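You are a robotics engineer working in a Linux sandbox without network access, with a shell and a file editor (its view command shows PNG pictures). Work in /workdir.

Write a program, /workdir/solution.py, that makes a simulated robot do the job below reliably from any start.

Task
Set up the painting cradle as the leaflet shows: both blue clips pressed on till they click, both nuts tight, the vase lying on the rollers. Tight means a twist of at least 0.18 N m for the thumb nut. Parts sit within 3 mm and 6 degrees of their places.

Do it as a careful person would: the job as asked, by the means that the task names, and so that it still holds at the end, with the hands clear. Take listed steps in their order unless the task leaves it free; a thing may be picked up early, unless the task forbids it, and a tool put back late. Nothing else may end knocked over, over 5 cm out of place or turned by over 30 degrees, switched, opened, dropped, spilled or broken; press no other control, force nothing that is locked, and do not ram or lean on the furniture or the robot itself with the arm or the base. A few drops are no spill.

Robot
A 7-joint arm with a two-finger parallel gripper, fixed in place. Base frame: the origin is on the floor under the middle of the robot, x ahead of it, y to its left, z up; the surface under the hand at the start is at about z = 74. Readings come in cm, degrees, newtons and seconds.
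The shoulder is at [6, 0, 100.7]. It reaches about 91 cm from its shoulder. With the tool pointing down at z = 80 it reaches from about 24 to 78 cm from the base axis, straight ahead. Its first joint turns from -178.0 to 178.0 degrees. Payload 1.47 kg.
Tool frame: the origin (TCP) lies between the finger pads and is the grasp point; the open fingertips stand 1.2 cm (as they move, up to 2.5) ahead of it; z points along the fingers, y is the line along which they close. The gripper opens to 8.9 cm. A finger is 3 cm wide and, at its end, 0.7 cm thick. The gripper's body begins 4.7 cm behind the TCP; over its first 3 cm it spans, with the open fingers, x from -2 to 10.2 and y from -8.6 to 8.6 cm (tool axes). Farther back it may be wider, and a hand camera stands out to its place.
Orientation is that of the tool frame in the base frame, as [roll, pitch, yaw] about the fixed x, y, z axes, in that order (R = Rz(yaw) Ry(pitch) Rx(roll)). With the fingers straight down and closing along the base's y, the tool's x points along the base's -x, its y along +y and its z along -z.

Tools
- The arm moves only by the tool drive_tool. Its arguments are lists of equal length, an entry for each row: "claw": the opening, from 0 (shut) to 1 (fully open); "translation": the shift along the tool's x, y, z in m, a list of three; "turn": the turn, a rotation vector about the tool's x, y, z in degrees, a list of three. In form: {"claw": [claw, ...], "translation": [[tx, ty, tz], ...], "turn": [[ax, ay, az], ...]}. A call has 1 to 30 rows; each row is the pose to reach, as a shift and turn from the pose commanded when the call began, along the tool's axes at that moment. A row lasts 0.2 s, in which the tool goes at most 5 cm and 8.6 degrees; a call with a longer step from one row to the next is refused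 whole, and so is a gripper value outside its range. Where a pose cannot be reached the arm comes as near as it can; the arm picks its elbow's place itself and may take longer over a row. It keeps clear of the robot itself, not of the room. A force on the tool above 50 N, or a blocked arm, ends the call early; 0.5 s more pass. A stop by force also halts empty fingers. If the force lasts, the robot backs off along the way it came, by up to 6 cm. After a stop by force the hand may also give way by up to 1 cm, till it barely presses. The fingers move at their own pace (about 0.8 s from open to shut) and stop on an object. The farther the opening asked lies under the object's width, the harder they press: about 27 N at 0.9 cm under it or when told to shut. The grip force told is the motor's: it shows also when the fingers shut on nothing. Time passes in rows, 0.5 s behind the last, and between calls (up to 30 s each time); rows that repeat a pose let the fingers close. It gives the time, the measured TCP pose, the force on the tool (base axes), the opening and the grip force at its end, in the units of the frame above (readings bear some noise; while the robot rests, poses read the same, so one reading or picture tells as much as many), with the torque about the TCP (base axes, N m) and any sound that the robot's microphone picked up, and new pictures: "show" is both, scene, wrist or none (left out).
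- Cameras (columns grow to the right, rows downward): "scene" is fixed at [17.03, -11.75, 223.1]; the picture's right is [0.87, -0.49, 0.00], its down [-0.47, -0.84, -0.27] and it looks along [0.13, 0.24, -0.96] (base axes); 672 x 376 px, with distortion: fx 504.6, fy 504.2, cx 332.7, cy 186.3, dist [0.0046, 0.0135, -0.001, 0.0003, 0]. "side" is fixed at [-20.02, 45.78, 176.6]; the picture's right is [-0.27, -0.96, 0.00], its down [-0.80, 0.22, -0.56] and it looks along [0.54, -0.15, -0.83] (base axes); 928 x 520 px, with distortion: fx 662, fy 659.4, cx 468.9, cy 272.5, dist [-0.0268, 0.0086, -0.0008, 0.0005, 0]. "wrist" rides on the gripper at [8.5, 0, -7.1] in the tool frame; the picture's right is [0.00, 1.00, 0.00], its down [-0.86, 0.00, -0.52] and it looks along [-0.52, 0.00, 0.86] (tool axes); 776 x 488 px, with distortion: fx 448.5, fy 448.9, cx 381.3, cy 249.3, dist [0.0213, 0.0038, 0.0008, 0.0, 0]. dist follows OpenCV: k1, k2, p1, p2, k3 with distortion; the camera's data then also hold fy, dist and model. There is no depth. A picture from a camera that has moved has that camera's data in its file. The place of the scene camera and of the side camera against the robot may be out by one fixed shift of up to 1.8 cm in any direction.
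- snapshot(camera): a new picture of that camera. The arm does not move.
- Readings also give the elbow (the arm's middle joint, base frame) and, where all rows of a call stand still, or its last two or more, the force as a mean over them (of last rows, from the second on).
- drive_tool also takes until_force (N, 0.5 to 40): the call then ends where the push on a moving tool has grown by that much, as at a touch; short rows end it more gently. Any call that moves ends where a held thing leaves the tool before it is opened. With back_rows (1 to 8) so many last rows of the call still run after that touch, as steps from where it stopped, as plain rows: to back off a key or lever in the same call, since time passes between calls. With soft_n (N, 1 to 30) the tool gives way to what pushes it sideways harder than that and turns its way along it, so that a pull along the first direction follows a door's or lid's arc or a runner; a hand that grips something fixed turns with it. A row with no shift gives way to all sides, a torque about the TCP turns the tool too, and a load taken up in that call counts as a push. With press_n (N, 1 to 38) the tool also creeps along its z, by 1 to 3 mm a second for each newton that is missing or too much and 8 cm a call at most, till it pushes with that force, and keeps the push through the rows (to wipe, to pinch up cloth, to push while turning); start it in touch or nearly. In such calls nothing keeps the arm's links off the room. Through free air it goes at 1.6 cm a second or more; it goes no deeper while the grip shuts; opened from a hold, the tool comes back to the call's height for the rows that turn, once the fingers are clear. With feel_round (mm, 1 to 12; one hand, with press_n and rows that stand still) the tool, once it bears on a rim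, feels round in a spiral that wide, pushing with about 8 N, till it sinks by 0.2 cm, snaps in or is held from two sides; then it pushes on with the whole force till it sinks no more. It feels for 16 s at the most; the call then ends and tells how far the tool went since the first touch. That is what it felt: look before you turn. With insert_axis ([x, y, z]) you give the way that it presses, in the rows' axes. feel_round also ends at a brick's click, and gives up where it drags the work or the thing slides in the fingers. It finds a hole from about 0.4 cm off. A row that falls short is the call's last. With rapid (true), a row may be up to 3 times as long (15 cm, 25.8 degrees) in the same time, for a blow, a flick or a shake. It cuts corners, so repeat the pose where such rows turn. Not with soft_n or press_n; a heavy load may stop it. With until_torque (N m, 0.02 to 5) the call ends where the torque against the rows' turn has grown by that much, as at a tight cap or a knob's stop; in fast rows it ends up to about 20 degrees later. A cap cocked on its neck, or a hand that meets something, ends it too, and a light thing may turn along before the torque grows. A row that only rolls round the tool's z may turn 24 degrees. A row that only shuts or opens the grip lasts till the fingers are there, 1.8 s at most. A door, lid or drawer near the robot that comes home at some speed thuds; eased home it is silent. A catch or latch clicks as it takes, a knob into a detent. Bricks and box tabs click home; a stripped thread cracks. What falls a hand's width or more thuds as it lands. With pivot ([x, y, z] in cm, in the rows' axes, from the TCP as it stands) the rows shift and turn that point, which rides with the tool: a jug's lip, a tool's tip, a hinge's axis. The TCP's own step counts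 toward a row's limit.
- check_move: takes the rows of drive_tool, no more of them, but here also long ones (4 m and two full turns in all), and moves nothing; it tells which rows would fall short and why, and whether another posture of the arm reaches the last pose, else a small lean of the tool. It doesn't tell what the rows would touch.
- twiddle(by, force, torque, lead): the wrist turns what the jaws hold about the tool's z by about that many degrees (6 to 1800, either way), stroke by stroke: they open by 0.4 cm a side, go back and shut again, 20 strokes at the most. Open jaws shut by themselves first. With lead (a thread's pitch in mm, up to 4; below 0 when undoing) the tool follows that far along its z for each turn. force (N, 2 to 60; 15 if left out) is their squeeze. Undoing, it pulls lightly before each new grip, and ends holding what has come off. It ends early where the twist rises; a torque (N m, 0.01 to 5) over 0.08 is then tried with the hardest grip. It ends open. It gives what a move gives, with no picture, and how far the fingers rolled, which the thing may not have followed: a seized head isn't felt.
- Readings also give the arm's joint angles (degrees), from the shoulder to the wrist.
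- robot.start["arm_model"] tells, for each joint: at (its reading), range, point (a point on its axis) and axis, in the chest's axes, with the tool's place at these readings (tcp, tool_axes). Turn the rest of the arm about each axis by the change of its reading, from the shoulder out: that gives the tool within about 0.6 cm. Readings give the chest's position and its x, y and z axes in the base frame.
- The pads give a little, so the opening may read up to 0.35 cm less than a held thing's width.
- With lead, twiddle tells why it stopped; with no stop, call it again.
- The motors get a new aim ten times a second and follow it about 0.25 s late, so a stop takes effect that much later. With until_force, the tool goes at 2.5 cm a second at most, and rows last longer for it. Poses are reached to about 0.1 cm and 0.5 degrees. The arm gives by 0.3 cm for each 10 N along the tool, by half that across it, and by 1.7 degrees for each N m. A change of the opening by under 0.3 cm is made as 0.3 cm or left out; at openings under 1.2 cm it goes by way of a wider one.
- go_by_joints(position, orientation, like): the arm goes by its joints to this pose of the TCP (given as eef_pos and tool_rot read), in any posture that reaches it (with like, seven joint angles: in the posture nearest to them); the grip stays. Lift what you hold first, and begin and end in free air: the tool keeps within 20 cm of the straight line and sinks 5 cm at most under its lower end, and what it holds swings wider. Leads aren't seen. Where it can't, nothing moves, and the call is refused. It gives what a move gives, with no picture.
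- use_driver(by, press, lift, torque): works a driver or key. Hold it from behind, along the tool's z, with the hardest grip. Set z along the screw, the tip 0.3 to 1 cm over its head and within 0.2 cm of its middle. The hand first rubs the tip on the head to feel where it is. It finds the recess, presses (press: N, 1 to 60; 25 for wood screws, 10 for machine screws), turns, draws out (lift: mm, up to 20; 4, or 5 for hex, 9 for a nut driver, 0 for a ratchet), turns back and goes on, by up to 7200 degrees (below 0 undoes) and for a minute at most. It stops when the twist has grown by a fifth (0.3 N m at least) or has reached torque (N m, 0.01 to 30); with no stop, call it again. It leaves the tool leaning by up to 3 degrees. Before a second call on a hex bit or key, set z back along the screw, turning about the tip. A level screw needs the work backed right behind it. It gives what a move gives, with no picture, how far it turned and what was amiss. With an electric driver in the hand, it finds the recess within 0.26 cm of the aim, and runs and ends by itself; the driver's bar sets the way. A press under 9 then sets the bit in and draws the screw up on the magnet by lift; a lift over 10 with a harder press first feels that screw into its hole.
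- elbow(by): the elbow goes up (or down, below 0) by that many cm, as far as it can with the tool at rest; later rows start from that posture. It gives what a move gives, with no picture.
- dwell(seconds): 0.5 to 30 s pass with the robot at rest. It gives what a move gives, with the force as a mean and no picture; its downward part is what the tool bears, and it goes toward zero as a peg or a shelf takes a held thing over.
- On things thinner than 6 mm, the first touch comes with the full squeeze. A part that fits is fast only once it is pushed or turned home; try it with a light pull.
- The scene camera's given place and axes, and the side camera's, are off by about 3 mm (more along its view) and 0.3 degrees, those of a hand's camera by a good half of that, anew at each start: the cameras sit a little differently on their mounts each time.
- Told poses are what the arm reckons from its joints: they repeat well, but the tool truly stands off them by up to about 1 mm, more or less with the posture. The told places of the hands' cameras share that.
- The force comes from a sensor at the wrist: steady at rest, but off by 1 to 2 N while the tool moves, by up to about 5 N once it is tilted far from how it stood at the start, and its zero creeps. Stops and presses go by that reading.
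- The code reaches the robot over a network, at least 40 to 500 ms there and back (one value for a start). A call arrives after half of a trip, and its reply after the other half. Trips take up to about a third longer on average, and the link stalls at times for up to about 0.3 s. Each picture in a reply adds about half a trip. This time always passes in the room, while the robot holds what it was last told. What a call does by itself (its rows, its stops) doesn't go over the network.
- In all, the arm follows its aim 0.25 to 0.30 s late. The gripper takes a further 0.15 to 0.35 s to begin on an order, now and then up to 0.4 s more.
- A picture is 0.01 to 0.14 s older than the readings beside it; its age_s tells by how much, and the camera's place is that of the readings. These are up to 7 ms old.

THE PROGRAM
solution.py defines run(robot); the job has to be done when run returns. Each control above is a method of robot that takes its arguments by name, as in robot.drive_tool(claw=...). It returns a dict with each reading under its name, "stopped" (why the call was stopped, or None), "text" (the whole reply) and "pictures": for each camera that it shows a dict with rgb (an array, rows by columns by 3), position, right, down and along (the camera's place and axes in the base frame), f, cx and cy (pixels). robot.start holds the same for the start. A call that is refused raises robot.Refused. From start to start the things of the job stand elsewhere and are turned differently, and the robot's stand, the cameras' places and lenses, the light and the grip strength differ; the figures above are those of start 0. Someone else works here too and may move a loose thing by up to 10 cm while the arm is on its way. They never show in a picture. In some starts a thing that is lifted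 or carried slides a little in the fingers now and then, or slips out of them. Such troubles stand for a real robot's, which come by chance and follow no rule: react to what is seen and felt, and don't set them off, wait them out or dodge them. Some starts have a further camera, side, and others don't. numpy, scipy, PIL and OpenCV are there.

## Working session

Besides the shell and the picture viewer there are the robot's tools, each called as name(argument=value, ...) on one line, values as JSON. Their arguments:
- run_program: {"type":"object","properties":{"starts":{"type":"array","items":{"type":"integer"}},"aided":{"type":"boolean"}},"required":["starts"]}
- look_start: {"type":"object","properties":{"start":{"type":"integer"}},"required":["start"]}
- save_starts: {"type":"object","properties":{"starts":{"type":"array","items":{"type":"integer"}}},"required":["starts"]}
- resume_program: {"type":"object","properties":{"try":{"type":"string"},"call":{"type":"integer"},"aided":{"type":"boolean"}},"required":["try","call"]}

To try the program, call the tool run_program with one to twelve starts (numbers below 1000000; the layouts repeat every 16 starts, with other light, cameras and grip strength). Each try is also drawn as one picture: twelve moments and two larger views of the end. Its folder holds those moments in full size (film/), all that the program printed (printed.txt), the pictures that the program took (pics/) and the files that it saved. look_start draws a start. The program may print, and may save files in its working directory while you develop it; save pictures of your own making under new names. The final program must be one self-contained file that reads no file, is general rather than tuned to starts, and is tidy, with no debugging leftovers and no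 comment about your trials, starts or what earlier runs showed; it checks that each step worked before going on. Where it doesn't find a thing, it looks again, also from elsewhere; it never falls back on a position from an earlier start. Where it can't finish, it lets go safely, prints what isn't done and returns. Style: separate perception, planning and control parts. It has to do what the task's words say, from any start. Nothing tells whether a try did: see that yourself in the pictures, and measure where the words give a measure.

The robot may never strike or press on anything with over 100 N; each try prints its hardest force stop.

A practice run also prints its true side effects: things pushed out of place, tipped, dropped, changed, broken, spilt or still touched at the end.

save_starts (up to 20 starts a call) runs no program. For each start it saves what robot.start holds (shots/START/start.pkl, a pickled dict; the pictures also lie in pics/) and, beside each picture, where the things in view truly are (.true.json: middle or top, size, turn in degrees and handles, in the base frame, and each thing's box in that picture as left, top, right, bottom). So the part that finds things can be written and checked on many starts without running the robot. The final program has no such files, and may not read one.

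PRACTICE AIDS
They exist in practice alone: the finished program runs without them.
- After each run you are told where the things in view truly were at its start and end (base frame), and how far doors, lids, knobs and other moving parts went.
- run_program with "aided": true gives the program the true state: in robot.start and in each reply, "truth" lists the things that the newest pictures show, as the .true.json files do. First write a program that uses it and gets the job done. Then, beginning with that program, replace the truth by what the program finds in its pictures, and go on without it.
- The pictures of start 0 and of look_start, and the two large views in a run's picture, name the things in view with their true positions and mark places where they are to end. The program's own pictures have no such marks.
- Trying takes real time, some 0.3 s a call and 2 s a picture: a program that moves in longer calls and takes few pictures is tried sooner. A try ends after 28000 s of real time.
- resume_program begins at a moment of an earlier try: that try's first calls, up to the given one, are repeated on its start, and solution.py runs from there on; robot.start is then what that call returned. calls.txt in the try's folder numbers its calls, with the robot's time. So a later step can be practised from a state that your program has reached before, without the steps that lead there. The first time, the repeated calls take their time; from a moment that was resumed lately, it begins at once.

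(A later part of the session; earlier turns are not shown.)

```bash
cd /workdir && cat src/30_view.py build.sh; cat tmp/dv.py; cat tmp/lib0.py; ls -R runs | head -80
```

```text
# ======================================================================
# Perception: pictures and model fits
# ======================================================================

# Per colour: its palest and its fullest tint, as log(R/G) and log(B/G) after white balance,
# the tolerance about them, and its range of brightness against the table's.
COLOURS = {
    "table": ((-0.13, 0.06), (-0.16, 0.10), 0.06, (0.35, 1.9)),
    "board": ((0.18, -0.24), (0.36, -0.56), 0.10, (0.15, 2.0)),
    "beech": ((0.14, -0.24), (0.27, -0.50), 0.09, (0.15, 2.0)),
    "walnut": ((0.18, -0.13), (0.45, -0.36), 0.09, (0.10, 0.9)),
    "red": ((0.55, -0.12), (1.30, -0.35), 0.22, (0.15, 2.0)),
    "blue": ((-0.30, 0.30), (-0.75, 0.65), 0.15, (0.15, 2.0)),
    "green": ((-0.35, -0.22), (-1.50, -0.90), 0.22, (0.05, 1.5)),
    "purple": ((0.10, 0.45), (0.50, 1.00), 0.22, (0.15, 1.5)),
    "black": ((-0.05, 0.03), (0.03, -0.04), 0.14, (0.00, 0.5)),
    "white": ((-0.03, 0.02), (0.04, -0.04), 0.06, (0.60, 3.0)),
    "steel": ((-0.02, 0.01), (0.05, -0.06), 0.07, (0.55, 3.0)),
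    "paper": ((-0.02, 0.01), (0.05, -0.07), 0.07, (0.65, 3.0)),
}
TABLE_TINT = np.array([-0.143, 0.08])


def tints(rgb):
    logs = np.log(rgb + 3)
    return logs[..., [0, 2]] - logs[..., 1:2]


@dataclass
class Light:
    """The camera's colour cast and how bright it shows the table."""
    cast: np.ndarray = field(default_factory=lambda: np.zeros(2))
    level: float = 110.0


class View:
    """A picture with its camera's pose and lens."""

    def __init__(self, picture, light, mount_error=np.zeros(6), blind=Solids()):
        self.rgb = cv2.GaussianBlur(picture["rgb"].astype(np.float32), (0, 0), 0.8)
        self.size = np.array(self.rgb.shape[1::-1])
        self.focus = np.array([picture["f"], picture.get("fy", picture["f"])], float)
        self.centre = np.array([picture["cx"], picture["cy"]], float)
        self.lens = np.array(picture.get("dist", np.zeros(5)), float)
        self.told = np.eye(4)
        axes = np.array([picture["right"], picture["down"], picture["along"]], float).T
        self.told[:3, :3] = Rotation.from_matrix(axes).as_matrix()
        self.told[:3, 3] = picture["position"]
        self.pose = self.told @ nudge(mount_error)
        self.light, self.blind, self.maps = light, blind, {}

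    def likeness(self, colour):
        """How well each pixel fits a colour, from 0 to 1."""
        if colour not in self.maps:
            pale, full, tolerance, (dark, bright) = COLOURS[colour]
            smooth = cv2.GaussianBlur(self.rgb, (0, 0), 0.7)
            tint, line = tints(smooth) - self.light.cast - pale, np.subtract(full, pale)
            off = norm(tint - np.clip(tint @ line / (line @ line), 0, 1)[..., None] * line, axis=2)
            level = smooth.mean(axis=2) / self.light.level
            lit = np.clip(0.5 + np.minimum(level - dark, bright - level) / 0.15, 0, 1)
            self.maps[colour] = (np.clip(1.5 - off / tolerance, 0, 1) * lit).astype(np.float32)
        return self.maps[colour]

    @property
    def eye(self):
        return self.pose[:3, 3]

    def pixels(self, points):
        """Pixels of points that are given in the camera's frame."""
        x, y = np.moveaxis(points[..., :2] / np.maximum(points[..., 2:], 0.5), -1, 0)
        k1, k2, p1, p2, k3 = self.lens
        r2 = np.minimum(x * x + y * y, 2.0)
        gain = 1 + r2 * (k1 + r2 * (k2 + r2 * k3))
        bent = [x * gain + 2 * p1 * x * y + p2 * (r2 + 2 * x * x), y * gain + p1 * (r2 + 2 * y * y) + 2 * p2 * x * y]
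        return np.stack(bent, axis=-1) * self.focus + self.centre

    def project(self, points):
        return self.pixels(apply(inv(self.pose), points))

    def rays(self, pixels):
        matrix = np.array([[self.focus[0], 0, self.centre[0]], [0, self.focus[1], self.centre[1]], [0, 0, 1]])
        flat = cv2.undistortPoints(np.asarray(pixels, float).reshape(-1, 1, 2), matrix, self.lens)[:, 0]
        return np.c_[flat, np.ones(len(flat))] @ self.pose[:3, :3].T

    def on_level(self, pixels, z):
        """Where the rays through these pixels meet a height."""
        rays = self.rays(pixels)
        return self.eye + rays * ((z - self.eye[2]) / np.minimum(rays[:, 2], -1e-3))[:, None]

    def frames(self, pixels, margin=4):
        return np.all((pixels >= margin) & (pixels < self.size - margin), axis=-1)

    def sees(self, points, blockers=Solids(), margin=4):
        return self.frames(self.project(points), margin) & ~(self.blind + blockers).hide(self.eye, points)


def sample(image, pixels):
    """Interpolated values of an image at a two-dimensional array of pixels."""
    return cv2.remap(image, pixels.astype(np.float32), None, cv2.INTER_LINEAR, borderMode=cv2.BORDER_REPLICATE)


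def visible_edges(kind, pose, view, blockers, spacing):
    """Points on the edges that the view shows, in the part's frame.

    Returns the points, their directions with the part on the left, and which of them
    should have another colour on the right.
    """
    edges, eye = kind.edges, apply(inv(pose), view.eye)
    along = unit(edges.end - edges.start)
    left, right = dot(edges.left, eye - edges.start) > 0, dot(edges.right, eye - edges.start) > 0
    rim = (left != right) & (dot(np.cross(edges.left, edges.right), along) > 0)
    shown = np.flatnonzero(rim | (left & right & (edges.style != OUTLINE)))
    ends = [np.clip(view.project(apply(pose, p[shown])), -400, 1200) for p in (edges.start, edges.end)]
    marks = np.r_[0, np.cumsum(norm(ends[1] - ends[0], axis=1))]
    spots = np.arange(spacing / 2, marks[-1], spacing)
    which = np.searchsorted(marks, spots) - 1
    share = ((spots - marks[which]) / np.diff(marks)[which])[:, None]
    which = shown[which]
    points = edges.start[which] * (1 - share) + edges.end[which] * share
    keep = view.sees(apply(pose, points), blockers) & ~kind.solids.grown(-0.07).hide(eye, points)
    directions = along[which] * np.where(left[which], 1, -1)[:, None]
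    return points[keep], directions[keep], (rim | (edges.style == BORDER))[which][keep]


def outward_normals(view, to_camera, points, directions):
    """Pixels of edge points, and the unit vectors across the edges, away from the part."""
    pixels = view.pixels(apply(to_camera, points))
    tangent = unit(view.pixels(apply(to_camera, points + 0.01 * directions)) - pixels)
    return pixels, tangent[..., ::-1] * [-1, 1]


@dataclass
class Matches:
    """Model points and the picture's edges that they belong to."""
    view: View
    points: np.ndarray
    pixels: np.ndarray
    normals: np.ndarray
    weights: np.ndarray

    def misses(self, to_camera):
        return dot(self.view.pixels(apply(to_camera, self.points)) - self.pixels, self.normals)


def match_edges(kind, pose, view, blockers, reach, spacing=4.0):
    """Looks across each visible model edge, up to reach pixels, for the part's edge."""
    points, directions, outer = visible_edges(kind, pose, view, blockers, spacing)
    if not len(points):
        return Matches(view, points, np.zeros((0, 2)), np.zeros((0, 2)), np.zeros(0))
    pixels, normals = outward_normals(view, inv(view.pose) @ pose, points, directions)
    offsets = np.arange(-reach - 3, reach + 3.01, 0.5)
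    line = pixels[:, None] + offsets[:, None] * normals[:, None]
    aside = 1.5 * normals[:, None, ::-1] * [-1, 1]
    colours = sum(sample(view.rgb, line + k * aside) for k in (-1, 0, 1)) / 3
    likeness = sample(view.likeness(kind.colour), line)
    slope = norm(colours[:, 4:] - colours[:, :-4], axis=2)
    before, here, after = slope[:, 3:-5], slope[:, 4:-4], slope[:, 5:-3]
    inside, outside, offsets = likeness[:, :-12], likeness[:, 12:], offsets[6:-6]
    strength = here / (here + 5 + 0.05 * colours[:, 6:-6].mean(axis=2))
    merit = strength * (here >= np.maximum(before, after))
    merit *= np.where(outer[:, None], inside * (1 - 0.6 * outside), 0.6 * np.maximum(inside, outside))
    merit *= view.frames(line[:, 6:-6], 2)
    best = np.arange(len(points)), np.argmax(merit * np.exp(-0.5 * (offsets / reach) ** 2), axis=1)
    bend = np.minimum(before[best] - 2 * here[best] + after[best], -1e-6)
    found = offsets[best[1]] + np.clip(0.25 * (before[best] - after[best]) / bend, -0.25, 0.25)
    return Matches(view, points, pixels + found[:, None] * normals, normals, merit[best])


def robust_solve(misses, weights, start, spread, tolerance):
    """Least squares that discounts outliers and keeps each unknown near zero by its spread."""
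    x, spread = np.array(start, float), np.asarray(spread, float)
    now = misses(x)
    slopes = np.stack([(misses(x + 1e-3 * e) - now) / 1e-3 for e in np.eye(len(x))], axis=1) * spread
    step = np.zeros(len(x))
    for scale in (3, 2, 1.4, 1, 1):
        trust = weights / (1 + ((now + slopes @ step) / (scale * tolerance)) ** 2) ** 2 / tolerance ** 2
        normal = slopes.T @ (slopes * trust[:, None]) + np.eye(len(x))
        step = -np.linalg.solve(normal, slopes.T @ (trust * now) + x / spread)
    return x + step * spread, np.sqrt(np.diag(inv(normal))) * spread


ON_LEVEL = (3.0, 3.0, 0.02, 0.05, 0.05, 20.0)


@dataclass
class Fit:
    pose: np.ndarray
    score: float        # the share of the visible edges that the picture bears out
    count: int          # how many edge points were in view
    doubt: np.ndarray   # standard deviations of the six unknowns


def fit_pose(kind, pose, views, blockers=Solids(), spread=ON_LEVEL, reaches=(12, 8, 5, 3, 2), axes=None):
    """Fits a part's edges to pictures. It may shift and turn by spread along the given axes."""
    if axes is None:
        axes = frame(*apply(pose, kind.middle))
    local, x = inv(axes) @ pose, np.zeros(6)
    for reach in reaches:
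        found = [match_edges(kind, axes @ nudge(x) @ local, view, blockers, reach) for view in views]
        weights = np.concatenate([m.weights for m in found])
        if len(weights) < 6:
            return Fit(pose, 0.0, len(weights), np.array(spread))

        def misses(change):
            return np.concatenate([m.misses(inv(m.view.pose) @ axes @ nudge(change) @ local) for m in found])

        x, doubt = robust_solve(misses, weights, x, spread, max(0.8, reach / 3))
    score = np.mean(np.minimum(weights / 0.25, 1) * (np.abs(misses(x)) < 1.5))
    return Fit(axes @ nudge(x) @ local, score, len(weights), doubt)


#!/bin/bash
# usage: build.sh [dev files...]
cd /workdir; cat src/*.py > tmp/sol.py; cat tmp/sol.py "$@" > solution.py
import sys; sys.path.insert(0,'/workdir/tmp')
import sol; from sol import *
import pickle
np.set_printoptions(precision=3,suppress=True,linewidth=170)
def crop(view,parts,size=(520,390),pad=25,text='',blockers=Solids(),box_=None):
    P=[]
    for k,p in parts:
        pts,_,_=visible_edges(k,p,view,blockers,3.0); P.append(view.project(apply(p,pts)))
    A=np.vstack(P) if P else np.zeros((0,2))
    if box_ is not None or len(A)==0: lo,hi=np.array([0,0]),view.size
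    else: lo=np.maximum(A.min(0)-pad,0).astype(int); hi=(A.max(0)+pad).astype(int)
    im=np.clip(255*(view.rgb[lo[1]:hi[1],lo[0]:hi[0],::-1]/(1.7*view.light.level))**.8,0,255).astype(np.uint8); sc=min(size[0]/im.shape[1],size[1]/im.shape[0])
    im=cv2.resize(im,None,fx=sc,fy=sc,interpolation=cv2.INTER_CUBIC)
    for u in A: cv2.circle(im,tuple((((u-lo+.5)*sc-.5)*16).astype(int).tolist()),10,(0,255,0),-1,cv2.LINE_AA,4)
    o=np.zeros((size[1],size[0],3),np.uint8); o[:im.shape[0],:im.shape[1]]=im[:size[1],:size[0]]
    cv2.putText(o,text,(3,14),0,.5,(0,255,255),1)
    return o
def sheet(ims,path='/workdir/tmp/a.png',cols=3):
    ims=list(ims)
    while len(ims)%cols: ims.append(ims[0]*0)
    cv2.imwrite(path,np.vstack([np.hstack(ims[i:i+cols]) for i in range(0,len(ims),cols)]))
def dims(make,d0,poses,views,blockers=Solids(),dsig=.3,spread=(.3,.3,.001,.001,.001,2),reaches=(8,5,3,2,2,2)):
    """make(d)->Kind; joint fit of dims and poses; poses: list of (pose,[views])"""
    d=np.array(d0,float); X=[np.zeros(6) for _ in poses]
    x=np.zeros(len(d)+6*len(poses)); n=len(d)
    for reach in reaches:
        k=make(d0+x[:n]); ms=[]
        for i,p in enumerate(poses):
            for v in views[i]:
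                m=match_edges(k,p@nudge(x[n+6*i:n+6*i+6]),v,blockers,reach)
                if len(m.points):
                    e=k.edges; ab=e.end-e.start; t=np.clip(dot(m.points[:,None]-e.start,ab)/(dot(ab,ab)+1e-12),0,1)
                    j=norm(e.start+t[...,None]*ab-m.points[:,None],axis=2).argmin(1); ms.append((i,m,j,t[np.arange(len(j)),j][:,None]))
        def misses(x):
            e=make(d0+x[:n]).edges; out=[]
            for i,m,j,t in ms:
                m.points=e.start[j]*(1-t)+e.end[j]*t; out.append(m.misses(inv(m.view.pose)@poses[i]@nudge(x[n+6*i:n+6*i+6])))
            return np.concatenate(out)
        w=np.concatenate([m[1].weights for m in ms])
        x,sd=robust_solve(misses,w,x,np.r_[np.full(n,dsig),np.tile(spread,len(poses))],max(.8,reach/3))
    r=misses(x); print(k.name,'dims',d0+x[:n],'sd',sd[:n],'pose',x[n:].reshape(-1,6)[:,[0,1,2,5]].ravel(),'in',np.mean((abs(r)<1)&(w>.1)).round(2),len(r))
    return make(d0+x[:n]),[p@nudge(x[n+6*i:n+6*i+6]) for i,p in enumerate(poses)]
import numpy as np, cv2, pickle, json
from scipy.spatial.transform import Rotation as Rot, Slerp
def Rof(r): return Rot.from_euler('xyz',r['tool_rot'],degrees=True).as_matrix()
def Rz(a): return Rot.from_euler('z',a,degrees=True).as_matrix()
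def Ry(a): return Rot.from_euler('y',a,degrees=True).as_matrix()
def Rx(a): return Rot.from_euler('x',a,degrees=True).as_matrix()
DOWN=np.diag([-1.,1,-1])
CAMP=np.array([8.5,0,-7.1]); CAMA=np.array([-0.517,0,0.856])
class Arm:
    def __init__(s,robot):
        s.robot=robot; s.r=robot.start; s.claw=1.0; s.n=0
    @property
    def p(s): return np.array(s.r['eef_pos'])
    @property
    def R(s): return Rof(s.r)
    def go(s,p,R=None,claw=None,step=4.0,hold=0,**kw):
        if claw is not None: s.claw=claw
        if R is None: R=s.R
        for _ in range(4):
            R0=s.R; d=R0.T@(np.array(p,float)-s.p); w=Rot.from_matrix(R0.T@R).as_rotvec(degrees=True)
            n=max(1,int(np.ceil(max(np.linalg.norm(d)/step,np.linalg.norm(w)/8))))
            f=np.minimum(np.arange(1,min(n+hold,30)+1)/n,1)
            s.r=s.robot.drive_tool(claw=[s.claw]*len(f),translation=[(d*k/100).tolist() for k in f],turn=[(w*k).tolist() for k in f],**kw)
            if n<=30: break
        return s.r
    def snap(s,name,cam='wrist'):
        r=s.robot.snapshot(camera=cam)
        pickle.dump(r,open(f'{name}.pkl','wb'))
        return r
    def look(s,target,dist,R,name):
        p=np.array(target)-R@CAMA*dist-R@CAMP
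        s.go(p,R)
        print(name,np.round(p,1),s.r['eef_pos'],s.r['tool_rot'],s.r['stopped'],s.r['joint angles'])
        return s.snap(name)
runs:
002_start1
003_start7
004_start7
005_start7

runs/002_start1:
pics

runs/002_start1/pics:
000_scene.json
000_scene.png
000_side.json
000_side.png
000_wrist.json
000_wrist.png

runs/003_start7:
calls.txt
film
film.png
leaf.pkl
leaf_00.pkl
leaf_01.pkl
leaf_02.pkl
leaf_03.pkl
leaf_10.pkl
leaf_11.pkl
leaf_12.pkl
leaf_13.pkl
leaf_20.pkl
leaf_21.pkl
leaf_22.pkl
leaf_23.pkl
pics
printed.txt
solution.py

runs/003_start7/film:
00_0s.png
01_0s.png
02_6s.png
03_6s.png
04_6s.png
05_12s.png
06_12s.png
07_18s.png
08_18s.png
09_18s.png
10_21s.png
11_21s.png

runs/003_start7/pics:
000_scene.json
000_scene.png
000_side.json
000_side.png
000_wrist.json
000_wrist.png
003_wrist.json
003_wrist.png
005_wrist.json
005_wrist.png
008_wrist.json
008_wrist.png
010_wrist.json
010_wrist.png
012_wrist.json
012_wrist.png
014_wrist.json
014_wrist.png
017_wrist.json
017_wrist.png
019_wrist.json
019_wrist.png
021_wrist.json
021_wrist.png
023_wrist.json
023_wrist.png
026_wrist.json
```

View /workdir/start0/pics/000_scene.png

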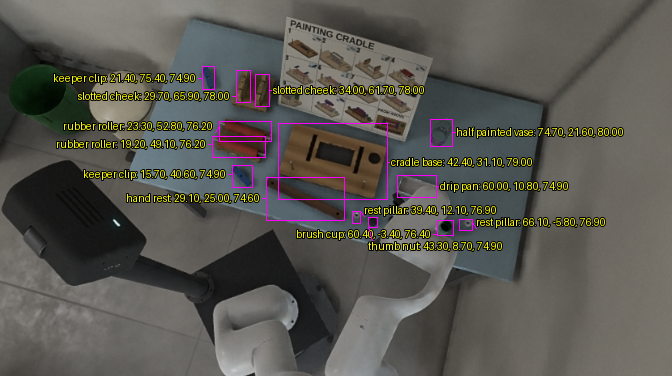

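```bash
cd /workdir && cat tmp/tr.py; python tmp/tr.py | head -90; ls shots/7 shots/7/pics; ls runs/003_start7/pics/*.png runs/004_start7/*.pkl runs/005_start7/*
```

```text
import json,glob,math
for s in range(16):
    T={}
    for c in ['scene','side','wrist']:
        for t in json.load(open(f'shots/{s}/pics/000_{c}.true.json'))['things']:
            T[(t['name'],tuple(t['centre']))]=t
    print('--',s)
    print('; '.join(f"{k[0].split()[-1]} {k[1][0]},{k[1][1]},{k[1][2]} y{t['yaw']:.0f} r{math.hypot(k[1][0]-6,k[1][1]):.0f}"+(f" tilt{t['tilt']}" if t['tilt'] else '') for k,t in sorted(T.items())))
S={}
for s in range(16):
    for c in ['scene','side','wrist']:
        for t in json.load(open(f'shots/{s}/pics/000_{c}.true.json'))['things']:
            S.setdefault(t['name'],set()).add((tuple(t['size']),tuple(t['foot_top_z']),tuple(sorted(set(t)-{'box'}))[:0]))
            if set(t)-{'name','centre','size','yaw','tilt','foot_top_z','box'}: print(t)
for k,v in S.items(): print(k,v)
-- 0
cup 60.4,-3.4,76.4 y-157 r55; base 42.4,31.1,79.0 y-45 r48; pan 60.0,10.8,74.9 y131 r55; vase 74.7,21.6,80.0 y177 r72; rest 29.1,25.0,74.6 y-55 r34; clip 15.7,40.6,74.9 y-167 r42; clip 21.4,75.4,74.9 y-9 r77; pillar 39.4,12.1,76.9 y1 r36; pillar 66.1,-5.8,76.9 y-177 r60; roller 19.2,49.1,76.2 y-48 r51; roller 23.3,52.8,76.2 y-48 r56; cheek 29.7,65.9,78.0 y-44 r70; cheek 34.0,61.7,78.0 y-44 r68; nut 43.3,8.7,74.9 y105 r38; nut 48.7,6.1,74.9 y-146 r43
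-- 1
cup 71.2,3.6,76.4 y-16 r65; base 42.4,31.1,79.0 y-45 r48; pan 66.2,18.4,74.9 y-33 r63; vase 71.4,-8.8,80.0 y127 r66; rest 23.9,24.3,74.6 y137 r30; clip 2.7,50.8,74.9 y-104 r51; clip 16.5,77.9,74.9 y18 r79; pillar 62.0,13.0,76.9 y-24 r57; pillar 79.6,19.0,76.9 y-146 r76; holder 23.3,49.5,74.7 y-45 r52; roller 16.0,42.3,75.4 y127 r43; roller 21.3,47.5,76.2 y-45 r50; cheek 25.1,67.7,78.0 y-41 r70; cheek 29.6,63.7,78.0 y-41 r68; nut 42.2,11.1,74.9 y-176 r38; nut 78.7,5.3,74.9 y80 r73
-- 2
cup 77.2,-7.6,76.4 y-166 r72; base 47.0,22.0,79.0 y-90 r47; pan 45.4,-27.3,74.9 y86 r48; vase 53.5,-5.3,80.0 y-86 r48; rest 30.4,16.5,74.6 y-81 r29; clip 50.0,64.0,74.9 y95 r78; clip 54.4,70.9,74.9 y133 r86; leaflet 70.3,21.0,87.3 y-89 r68; pillar 37.1,-2.7,76.9 y-25 r31; pillar 47.6,0.1,76.9 y-100 r42; roller 30.9,42.1,75.4 y-67 r49; roller 46.9,50.3,76.2 y-76 r65; cheek 59.5,56.2,78.0 y-78 r78; cheek 60.7,50.4,78.0 y-78 r74; nut 43.6,-7.7,74.9 y-162 r38; nut 51.6,-13.5,74.9 y-114 r48
-- 3
cup 47.2,20.6,76.4 y87 r46; base 31.7,43.0,79.0 y133 r50; pan 71.6,16.3,74.9 y-129 r68; vase 67.0,31.8,80.0 y-56 r69; rest 16.4,34.7,74.6 y150 r36; clip -6.5,63.8,74.9 y114 r65; clip 0.8,47.9,74.9 y-152 r48; pillar 40.9,25.3,76.9 y-147 r43; pillar 54.9,23.2,76.9 y173 r54; holder 13.1,61.4,74.7 y-45 r62; roller 11.2,59.4,76.2 y-45 r60; roller 15.1,63.4,76.2 y-45 r64; cheek 31.1,81.5,78.0 y-45 r85; cheek 35.3,77.3,78.0 y-45 r83; nut 52.9,10.3,74.9 y-162 r48; nut 55.1,-3.1,74.9 y51 r49
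-- 4
cup 39.2,-30.9,76.4 y1 r45; base 47.0,-3.0,79.0 y-90 r41; pan 55.8,-27.7,74.9 y90 r57; vase 32.4,-20.7,80.0 y13 r34; rest 31.1,6.6,74.6 y110 r26; clip 33.1,27.9,74.9 y116 r39; clip 45.9,48.3,74.9 y102 r63; pillar 66.1,-41.9,76.9 y86 r73; pillar 71.4,-38.4,76.9 y-70 r76; holder 46.9,22.7,74.7 y-90 r47; roller 44.1,22.7,76.2 y-90 r44; roller 49.8,22.7,76.2 y-90 r49; cheek 68.2,25.1,78.0 y-71 r67; cheek 70.1,19.4,78.0 y-71 r67; nut 34.0,-14.4,74.9 y-81 r31; nut 39.7,-24.6,74.9 y159 r42
-- 5
cup 59.9,-3.2,76.4 y-29 r54; base 46.0,27.6,79.0 y-45 r49; pan 77.4,6.4,74.9 y19 r72; vase 81.3,18.7,80.0 y129 r78; rest 31.3,18.3,74.6 y-39 r31; clip 10.1,38.2,74.9 y55 r38; clip 11.2,59.3,74.9 y114 r60; pillar 57.1,9.0,76.9 y-166 r52; pillar 57.5,2.0,76.9 y147 r52; holder 23.3,43.5,74.7 y-31 r47; roller 21.8,41.1,76.2 y-31 r44; roller 26.8,68.7,75.4 y29 r72; cheek 32.5,60.8,78.0 y-45 r66; cheek 36.8,56.6,78.0 y-45 r64; nut 46.8,7.8,74.9 y161 r42; nut 63.1,6.4,74.9 y-72 r57
-- 6
cup 32.1,21.2,76.4 y134 r34; base 37.7,40.8,79.0 y127 r52; pan 62.9,7.3,74.9 y130 r57; vase 47.8,13.9,80.0 y77 r44; rest 18.4,35.4,74.6 y-64 r38; clip 5.6,67.8,74.9 y-19 r68; clip 6.8,80.1,74.9 y-135 r80; pillar 54.4,17.6,76.9 y-133 r52; pillar 69.6,32.9,76.9 y-98 r72; holder 16.9,57.9,74.7 y-46 r59; roller 2.5,55.6,75.4 y159 r56; roller 18.9,59.9,76.2 y-46 r61; cheek 21.7,74.1,78.0 y-21 r76; cheek 27.3,71.9,78.0 y-21 r75; nut 53.1,25.7,74.9 y49 r54; nut 60.2,22.9,74.9 y-146 r59
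-- 7
cup 73.7,-28.5,76.4 y8 r73; base 47.0,2.0,79.0 y-90 r41; pan 35.7,-23.9,74.9 y-8 r38; vase 51.9,-22.3,80.0 y-5 r51; rest 32.8,3.8,74.6 y-89 r27; clip 30.8,22.4,74.9 y14 r33; clip 63.0,44.5,74.9 y-10 r72; leaflet 68.3,3.2,87.3 y-87 r62; pillar 27.6,-7.9,76.9 y134 r23; pillar 56.0,-37.6,76.9 y-28 r63; roller 48.0,30.9,76.2 y-109 r52; roller 50.6,50.0,75.4 y-20 r67; cheek 61.0,29.0,78.0 y-90 r62; cheek 61.0,35.0,78.0 y-90 r65; nut 32.7,-37.1,74.9 y-161 r46; nut 46.4,-34.7,74.9 y12 r53
-- 8
cup 73.6,8.8,76.4 y-173 r68; base 38.9,34.7,79.0 y-45 r48; pan 57.3,20.4,74.9 y-56 r55; vase 72.9,24.4,80.0 y174 r71; rest 29.8,25.0,74.6 y-41 r35; clip 13.4,71.0,74.9 y-53 r71; clip 24.0,78.3,74.9 y19 r80; leaflet 56.5,52.2,87.3 y-45 r73; pillar 28.4,18.8,76.9 y-140 r29; pillar 52.9,37.1,76.9 y-92 r60; roller -1.9,64.6,75.4 y-131 r65; roller 11.5,41.0,75.4 y146 r41; cheek 25.4,67.1,78.0 y-44 r70; cheek 29.8,62.9,78.0 y-44 r67; nut 46.3,9.4,74.9 y149 r41; nut 48.0,15.8,74.9 y-174 r45
-- 9
cup 70.7,1.1,76.4 y28 r65; base 53.0,27.6,79.0 y-45 r55; pan 64.9,7.0,74.9 y-148 r59; vase 79.2,-5.3,80.0 y-90 r73; rest 44.9,16.1,74.6 y-44 r42; clip 10.3,48.5,74.9 y147 r49; clip 27.0,30.8,74.9 y12 r37; pillar 51.1,3.6,76.9 y-35 r45; pillar 73.9,17.2,76.9 y-111 r70; holder 32.6,45.0,74.7 y-72 r52; roller 18.4,67.9,75.4 y-131 r69; roller 35.3,45.9,76.2 y-72 r54; cheek 37.5,64.6,78.0 y-39 r72; cheek 42.2,60.9,78.0 y-39 r71; nut 38.8,11.7,74.9 y171 r35; nut 81.3,17.0,74.9 y30 r77
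-- 10
cup 45.7,-24.2,76.4 y94 r46; base 49.1,-2.1,79.0 y86 r43; pan 34.9,-35.0,74.9 y85 r45; vase 48.3,-36.0,80.0 y143 r56; rest 32.9,-1.0,74.6 y-99 r27; clip 35.2,41.9,74.9 y30 r51; clip 49.6,38.8,74.9 y-48 r58; pillar 33.1,-17.3,76.9 y-120 r32; pillar 44.4,-47.9,76.9 y-177 r61; roller 34.9,22.5,75.4 y-80 r37; roller 43.7,23.5,76.2 y-90 r44; cheek 62.6,22.3,78.0 y-89 r61; cheek 62.6,28.3,78.0 y-89 r63; nut 35.7,-24.6,74.9 y-97 r39; nut 56.5,-35.0,74.9 y21 r61
-- 11
cup 45.6,15.5,76.4 y49 r43; base 42.4,38.2,79.0 y-45 r53; pan 67.5,-1.5,74.9 y89 r62; vase 84.5,16.1,80.0 y133 r80; rest 30.7,29.6,74.6 y-52 r39; clip 4.1,57.1,74.9 y16 r57; clip 12.7,64.3,74.9 y-47 r65; pillar 51.8,12.1,76.9 y114 r47; pillar 80.6,25.0,76.9 y-6 r79; roller 14.0,47.9,75.4 y78 r49; roller 26.7,59.5,76.2 y-43 r63; cheek 31.8,76.6,78.0 y-44 r81; cheek 36.1,72.5,78.0 y-44 r79; nut 55.8,4.7,74.9 y56 r50; nut 58.1,22.6,74.9 y-12 r57
-- 12
cup 61.3,-21.0,76.4 y-72 r59; base 57.0,2.0,79.0 y-90 r51; pan 59.9,-42.3,74.9 y-5 r69; vase 74.0,-33.4,80.0 y-54 r76; rest 44.5,5.8,74.6 y-92 r39; clip 45.9,40.6,74.9 y107 r57; clip 57.0,42.1,74.9 y-150 r66; pillar 43.9,-20.7,76.9 y-3 r43; pillar 48.2,-29.6,76.9 y-30 r52; holder 57.1,27.0,74.7 y-94 r58; roller 51.3,55.4,75.4 y158 r72; roller 54.3,27.2,76.2 y-94 r55; cheek 72.0,34.0,78.0 y-85 r74; cheek 72.5,28.0,78.0 y-85 r72; nut 52.9,-31.8,74.9 y5 r57; nut 69.0,-9.7,74.9 y72 r64
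-- 13
cup 36.2,-33.7,76.4 y-16 r45; base 52.0,2.0,79.0 y-90 r46; pan 53.2,-42.5,74.9 y167 r64; vase 44.3,-19.9,80.0 y3 r43; rest 34.6,8.8,74.6 y-95 r30; clip 43.7,21.6,74.9 y-90 r43; clip 74.2,43.1,74.9 y-74 r81; leaflet 74.5,-4.2,87.3 y-89 r69; pillar 37.8,-23.5,76.9 y-128 r40; pillar 55.3,-33.4,76.9 y-55 r60; roller 37.1,39.6,75.4 y-112 r50; roller 55.4,33.1,76.2 y-93 r59; cheek 69.3,31.0,78.0 y-82 r70; cheek 70.2,25.1,78.0 y-82 r69; nut 51.6,-27.5,74.9 y-21 r53; nut 61.1,-35.7,74.9 y-175 r66
-- 14
cup 59.9,15.6,76.4 y145 r56; base 42.4,31.1,79.0 y-45 r48; pan 85.6,20.7,74.9 y168 r82; vase 69.3,15.0,80.0 y60 r65; rest 24.9,26.6,74.6 y-57 r33; clip -1.7,63.0,74.9 y65 r63; clip 6.3,58.1,74.9 y-40 r58; pillar 41.6,9.0,76.9 y-15 r37; pillar 86.7,4.0,76.9 y-150 r81; holder 23.2,49.6,74.7 y-42 r52; roller 24.3,78.5,75.4 y56 r81; roller 25.0,51.7,76.2 y-42 r55; cheek 29.7,67.4,78.0 y-33 r71; cheek 34.7,64.2,78.0 y-33 r70; nut 47.6,10.5,74.9 y68 r43; nut 64.8,-6.5,74.9 y-172 r59
-- 15
cup 69.2,19.2,76.4 y171 r66; base 42.4,38.2,79.0 y-45 r53; pan 69.6,8.0,74.9 y48 r64; vase 64.7,28.4,80.0 y38 r65; rest 24.0,30.7,74.6 y132 r36; clip 4.0,73.0,74.9 y52 r73; clip 13.1,69.8,74.9 y142 r70; pillar 40.8,21.9,76.9 y-11 r41; pillar 79.9,37.1,76.9 y90 r83; roller 17.4,49.7,75.4 y-59 r51; roller 26.4,58.9,76.2 y-44 r62; cheek 29.3,75.9,78.0 y-47 r79; cheek 33.4,71.6,78.0 y-47 r77; nut 54.0,43.5,74.9 y-27 r65; nut 58.6,19.8,74.9 y-171 r56
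cradle base {((30.0, 17.0, 10.1), (74.0, 84.1), ())}
drip pan {((10.9, 5.4, 1.8), (74.0, 75.8), ())}
slotted cheek {((1.2, 9.0, 6.4), (74.8, 81.2), ())}
rubber roller {((17.2, 2.8, 2.8), (74.8, 77.6), ()), ((17.2, 2.8, 2.8), (74.0, 76.8), ())}
rest pillar {((2.2, 2.2, 5.8), (74.0, 79.8), ())}
hand rest {((25.6, 2.8, 1.2), (74.0, 75.2), ())}
brush cup {((3.6, 3.6, 4.8), (74.0, 78.8), ())}
half painted vase {((5.0, 5.0, 12.1), (74.0, 86.1), ())}
keeper clip {((2.0, 7.6, 1.8), (74.0, 75.8), ())}
thumb nut {((2.6, 2.6, 1.8), (74.0, 75.8), ())}
roller holder {((15.2, 10.4, 1.4), (74.0, 75.4), ())}
leaflet {((42.0, 19.3, 26.5), (74.0, 100.5), ())}
shots/7:
pics
start.pkl

shots/7/pics:
000_scene.json
000_scene.png
000_scene.true.json
000_side.json
000_side.png
000_side.true.json
000_wrist.json
000_wrist.png
000_wrist.true.json
runs/003_start7/pics/000_scene.png
runs/003_start7/pics/000_side.png
runs/003_start7/pics/000_wrist.png
runs/003_start7/pics/003_wrist.png
runs/003_start7/pics/005_wrist.png
runs/003_start7/pics/008_wrist.png
runs/003_start7/pics/010_wrist.png
runs/003_start7/pics/012_wrist.png
runs/003_start7/pics/014_wrist.png
runs/003_start7/pics/017_wrist.png
runs/003_start7/pics/019_wrist.png
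runs/003_start7/pics/021_wrist.png
runs/003_start7/pics/023_wrist.png
runs/003_start7/pics/026_wrist.png
runs/003_start7/pics/028_wrist.png
runs/003_start7/pics/030_wrist.png
runs/004_start7/base_l.pkl
runs/004_start7/base_obl.pkl
runs/004_start7/base_r.pkl
runs/004_start7/base_top.pkl
runs/004_start7/cheek_obl.pkl
runs/004_start7/cheek_side.pkl
runs/004_start7/cheek_top.pkl
runs/004_start7/clip_end.pkl
runs/004_start7/clip_obl.pkl
runs/004_start7/clip_top.pkl
runs/004_start7/nut_obl.pkl
runs/004_start7/nut_top.pkl
runs/004_start7/pan_obl.pkl
runs/004_start7/pan_top.pkl
runs/004_start7/pillar_obl.pkl
runs/004_start7/pillar_top.pkl
runs/004_start7/rest_top.pkl
runs/004_start7/roller2_top.pkl
runs/004_start7/roller_top.pkl
runs/004_start7/stud.pkl
runs/004_start7/vase_obl.pkl
runs/004_start7/vase_top.pkl
runs/005_start7/calls.txt
runs/005_start7/film.png
runs/005_start7/g0.pkl
runs/005_start7/g1.pkl
runs/005_start7/g2.pkl
runs/005_start7/g3.pkl
runs/005_start7/g4.pkl
runs/005_start7/g5.pkl
runs/005_start7/printed.txt
runs/005_start7/solution.py

runs/005_start7/film:
00_0s.png
01_5s.png
02_16s.png
03_24s.png
04_30s.png
05_38s.png
06_46s.png
07_49s.png
08_51s.png
09_53s.png
10_61s.png
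11_61s.png

runs/005_start7/pics:
000_scene.json
000_scene.png
000_side.json
000_side.png
000_wrist.json
000_wrist.png
002_wrist.json
002_wrist.png
004_wrist.json
004_wrist.png
024_wrist.json
024_wrist.png
027_wrist.json
027_wrist.png
029_wrist.json
029_wrist.png
030_wrist.json
030_wrist.png
032_wrist.json
032_wrist.png
035_scene.json
035_scene.png
035_wrist.json
035_wrist.png
036_scene.json
036_scene.png
036_wrist.json
036_wrist.png
037_scene.json
037_scene.png
037_wrist.json
037_wrist.png
038_scene.json
038_scene.png
038_wrist.json
038_wrist.png
039_scene.json
039_scene.png
039_wrist.json
039_wrist.png
040_scene.json
040_scene.png
040_wrist.json
040_wrist.png
```

```bash
cd /workdir && cat > tmp/v.py <<'E'
import pickle,cv2,numpy as np,sys
def im(f):
    r=pickle.load(open(f,'rb')); a=r['pictures']['wrist']['rgb']
    return np.clip(255*(a[...,::-1]/190.)**.8,0,255).astype(np.uint8)
fs=sys.argv[1:]
ims=[im(f) for f in fs]
while len(ims)%2: ims.append(ims[0]*0)
cv2.imwrite('tmp/a.png',np.vstack([np.hstack(ims[i:i+2]) for i in range(0,len(ims),2)]))
E
python tmp/v.py runs/003_start7/leaf.pkl runs/004_start7/base_obl.pkl runs/004_start7/cheek_obl.pkl runs/004_start7/pan_obl.pkl runs/004_start7/pillar_obl.pkl runs/004_start7/vase_obl.pkl
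```

```text
(no output)
```

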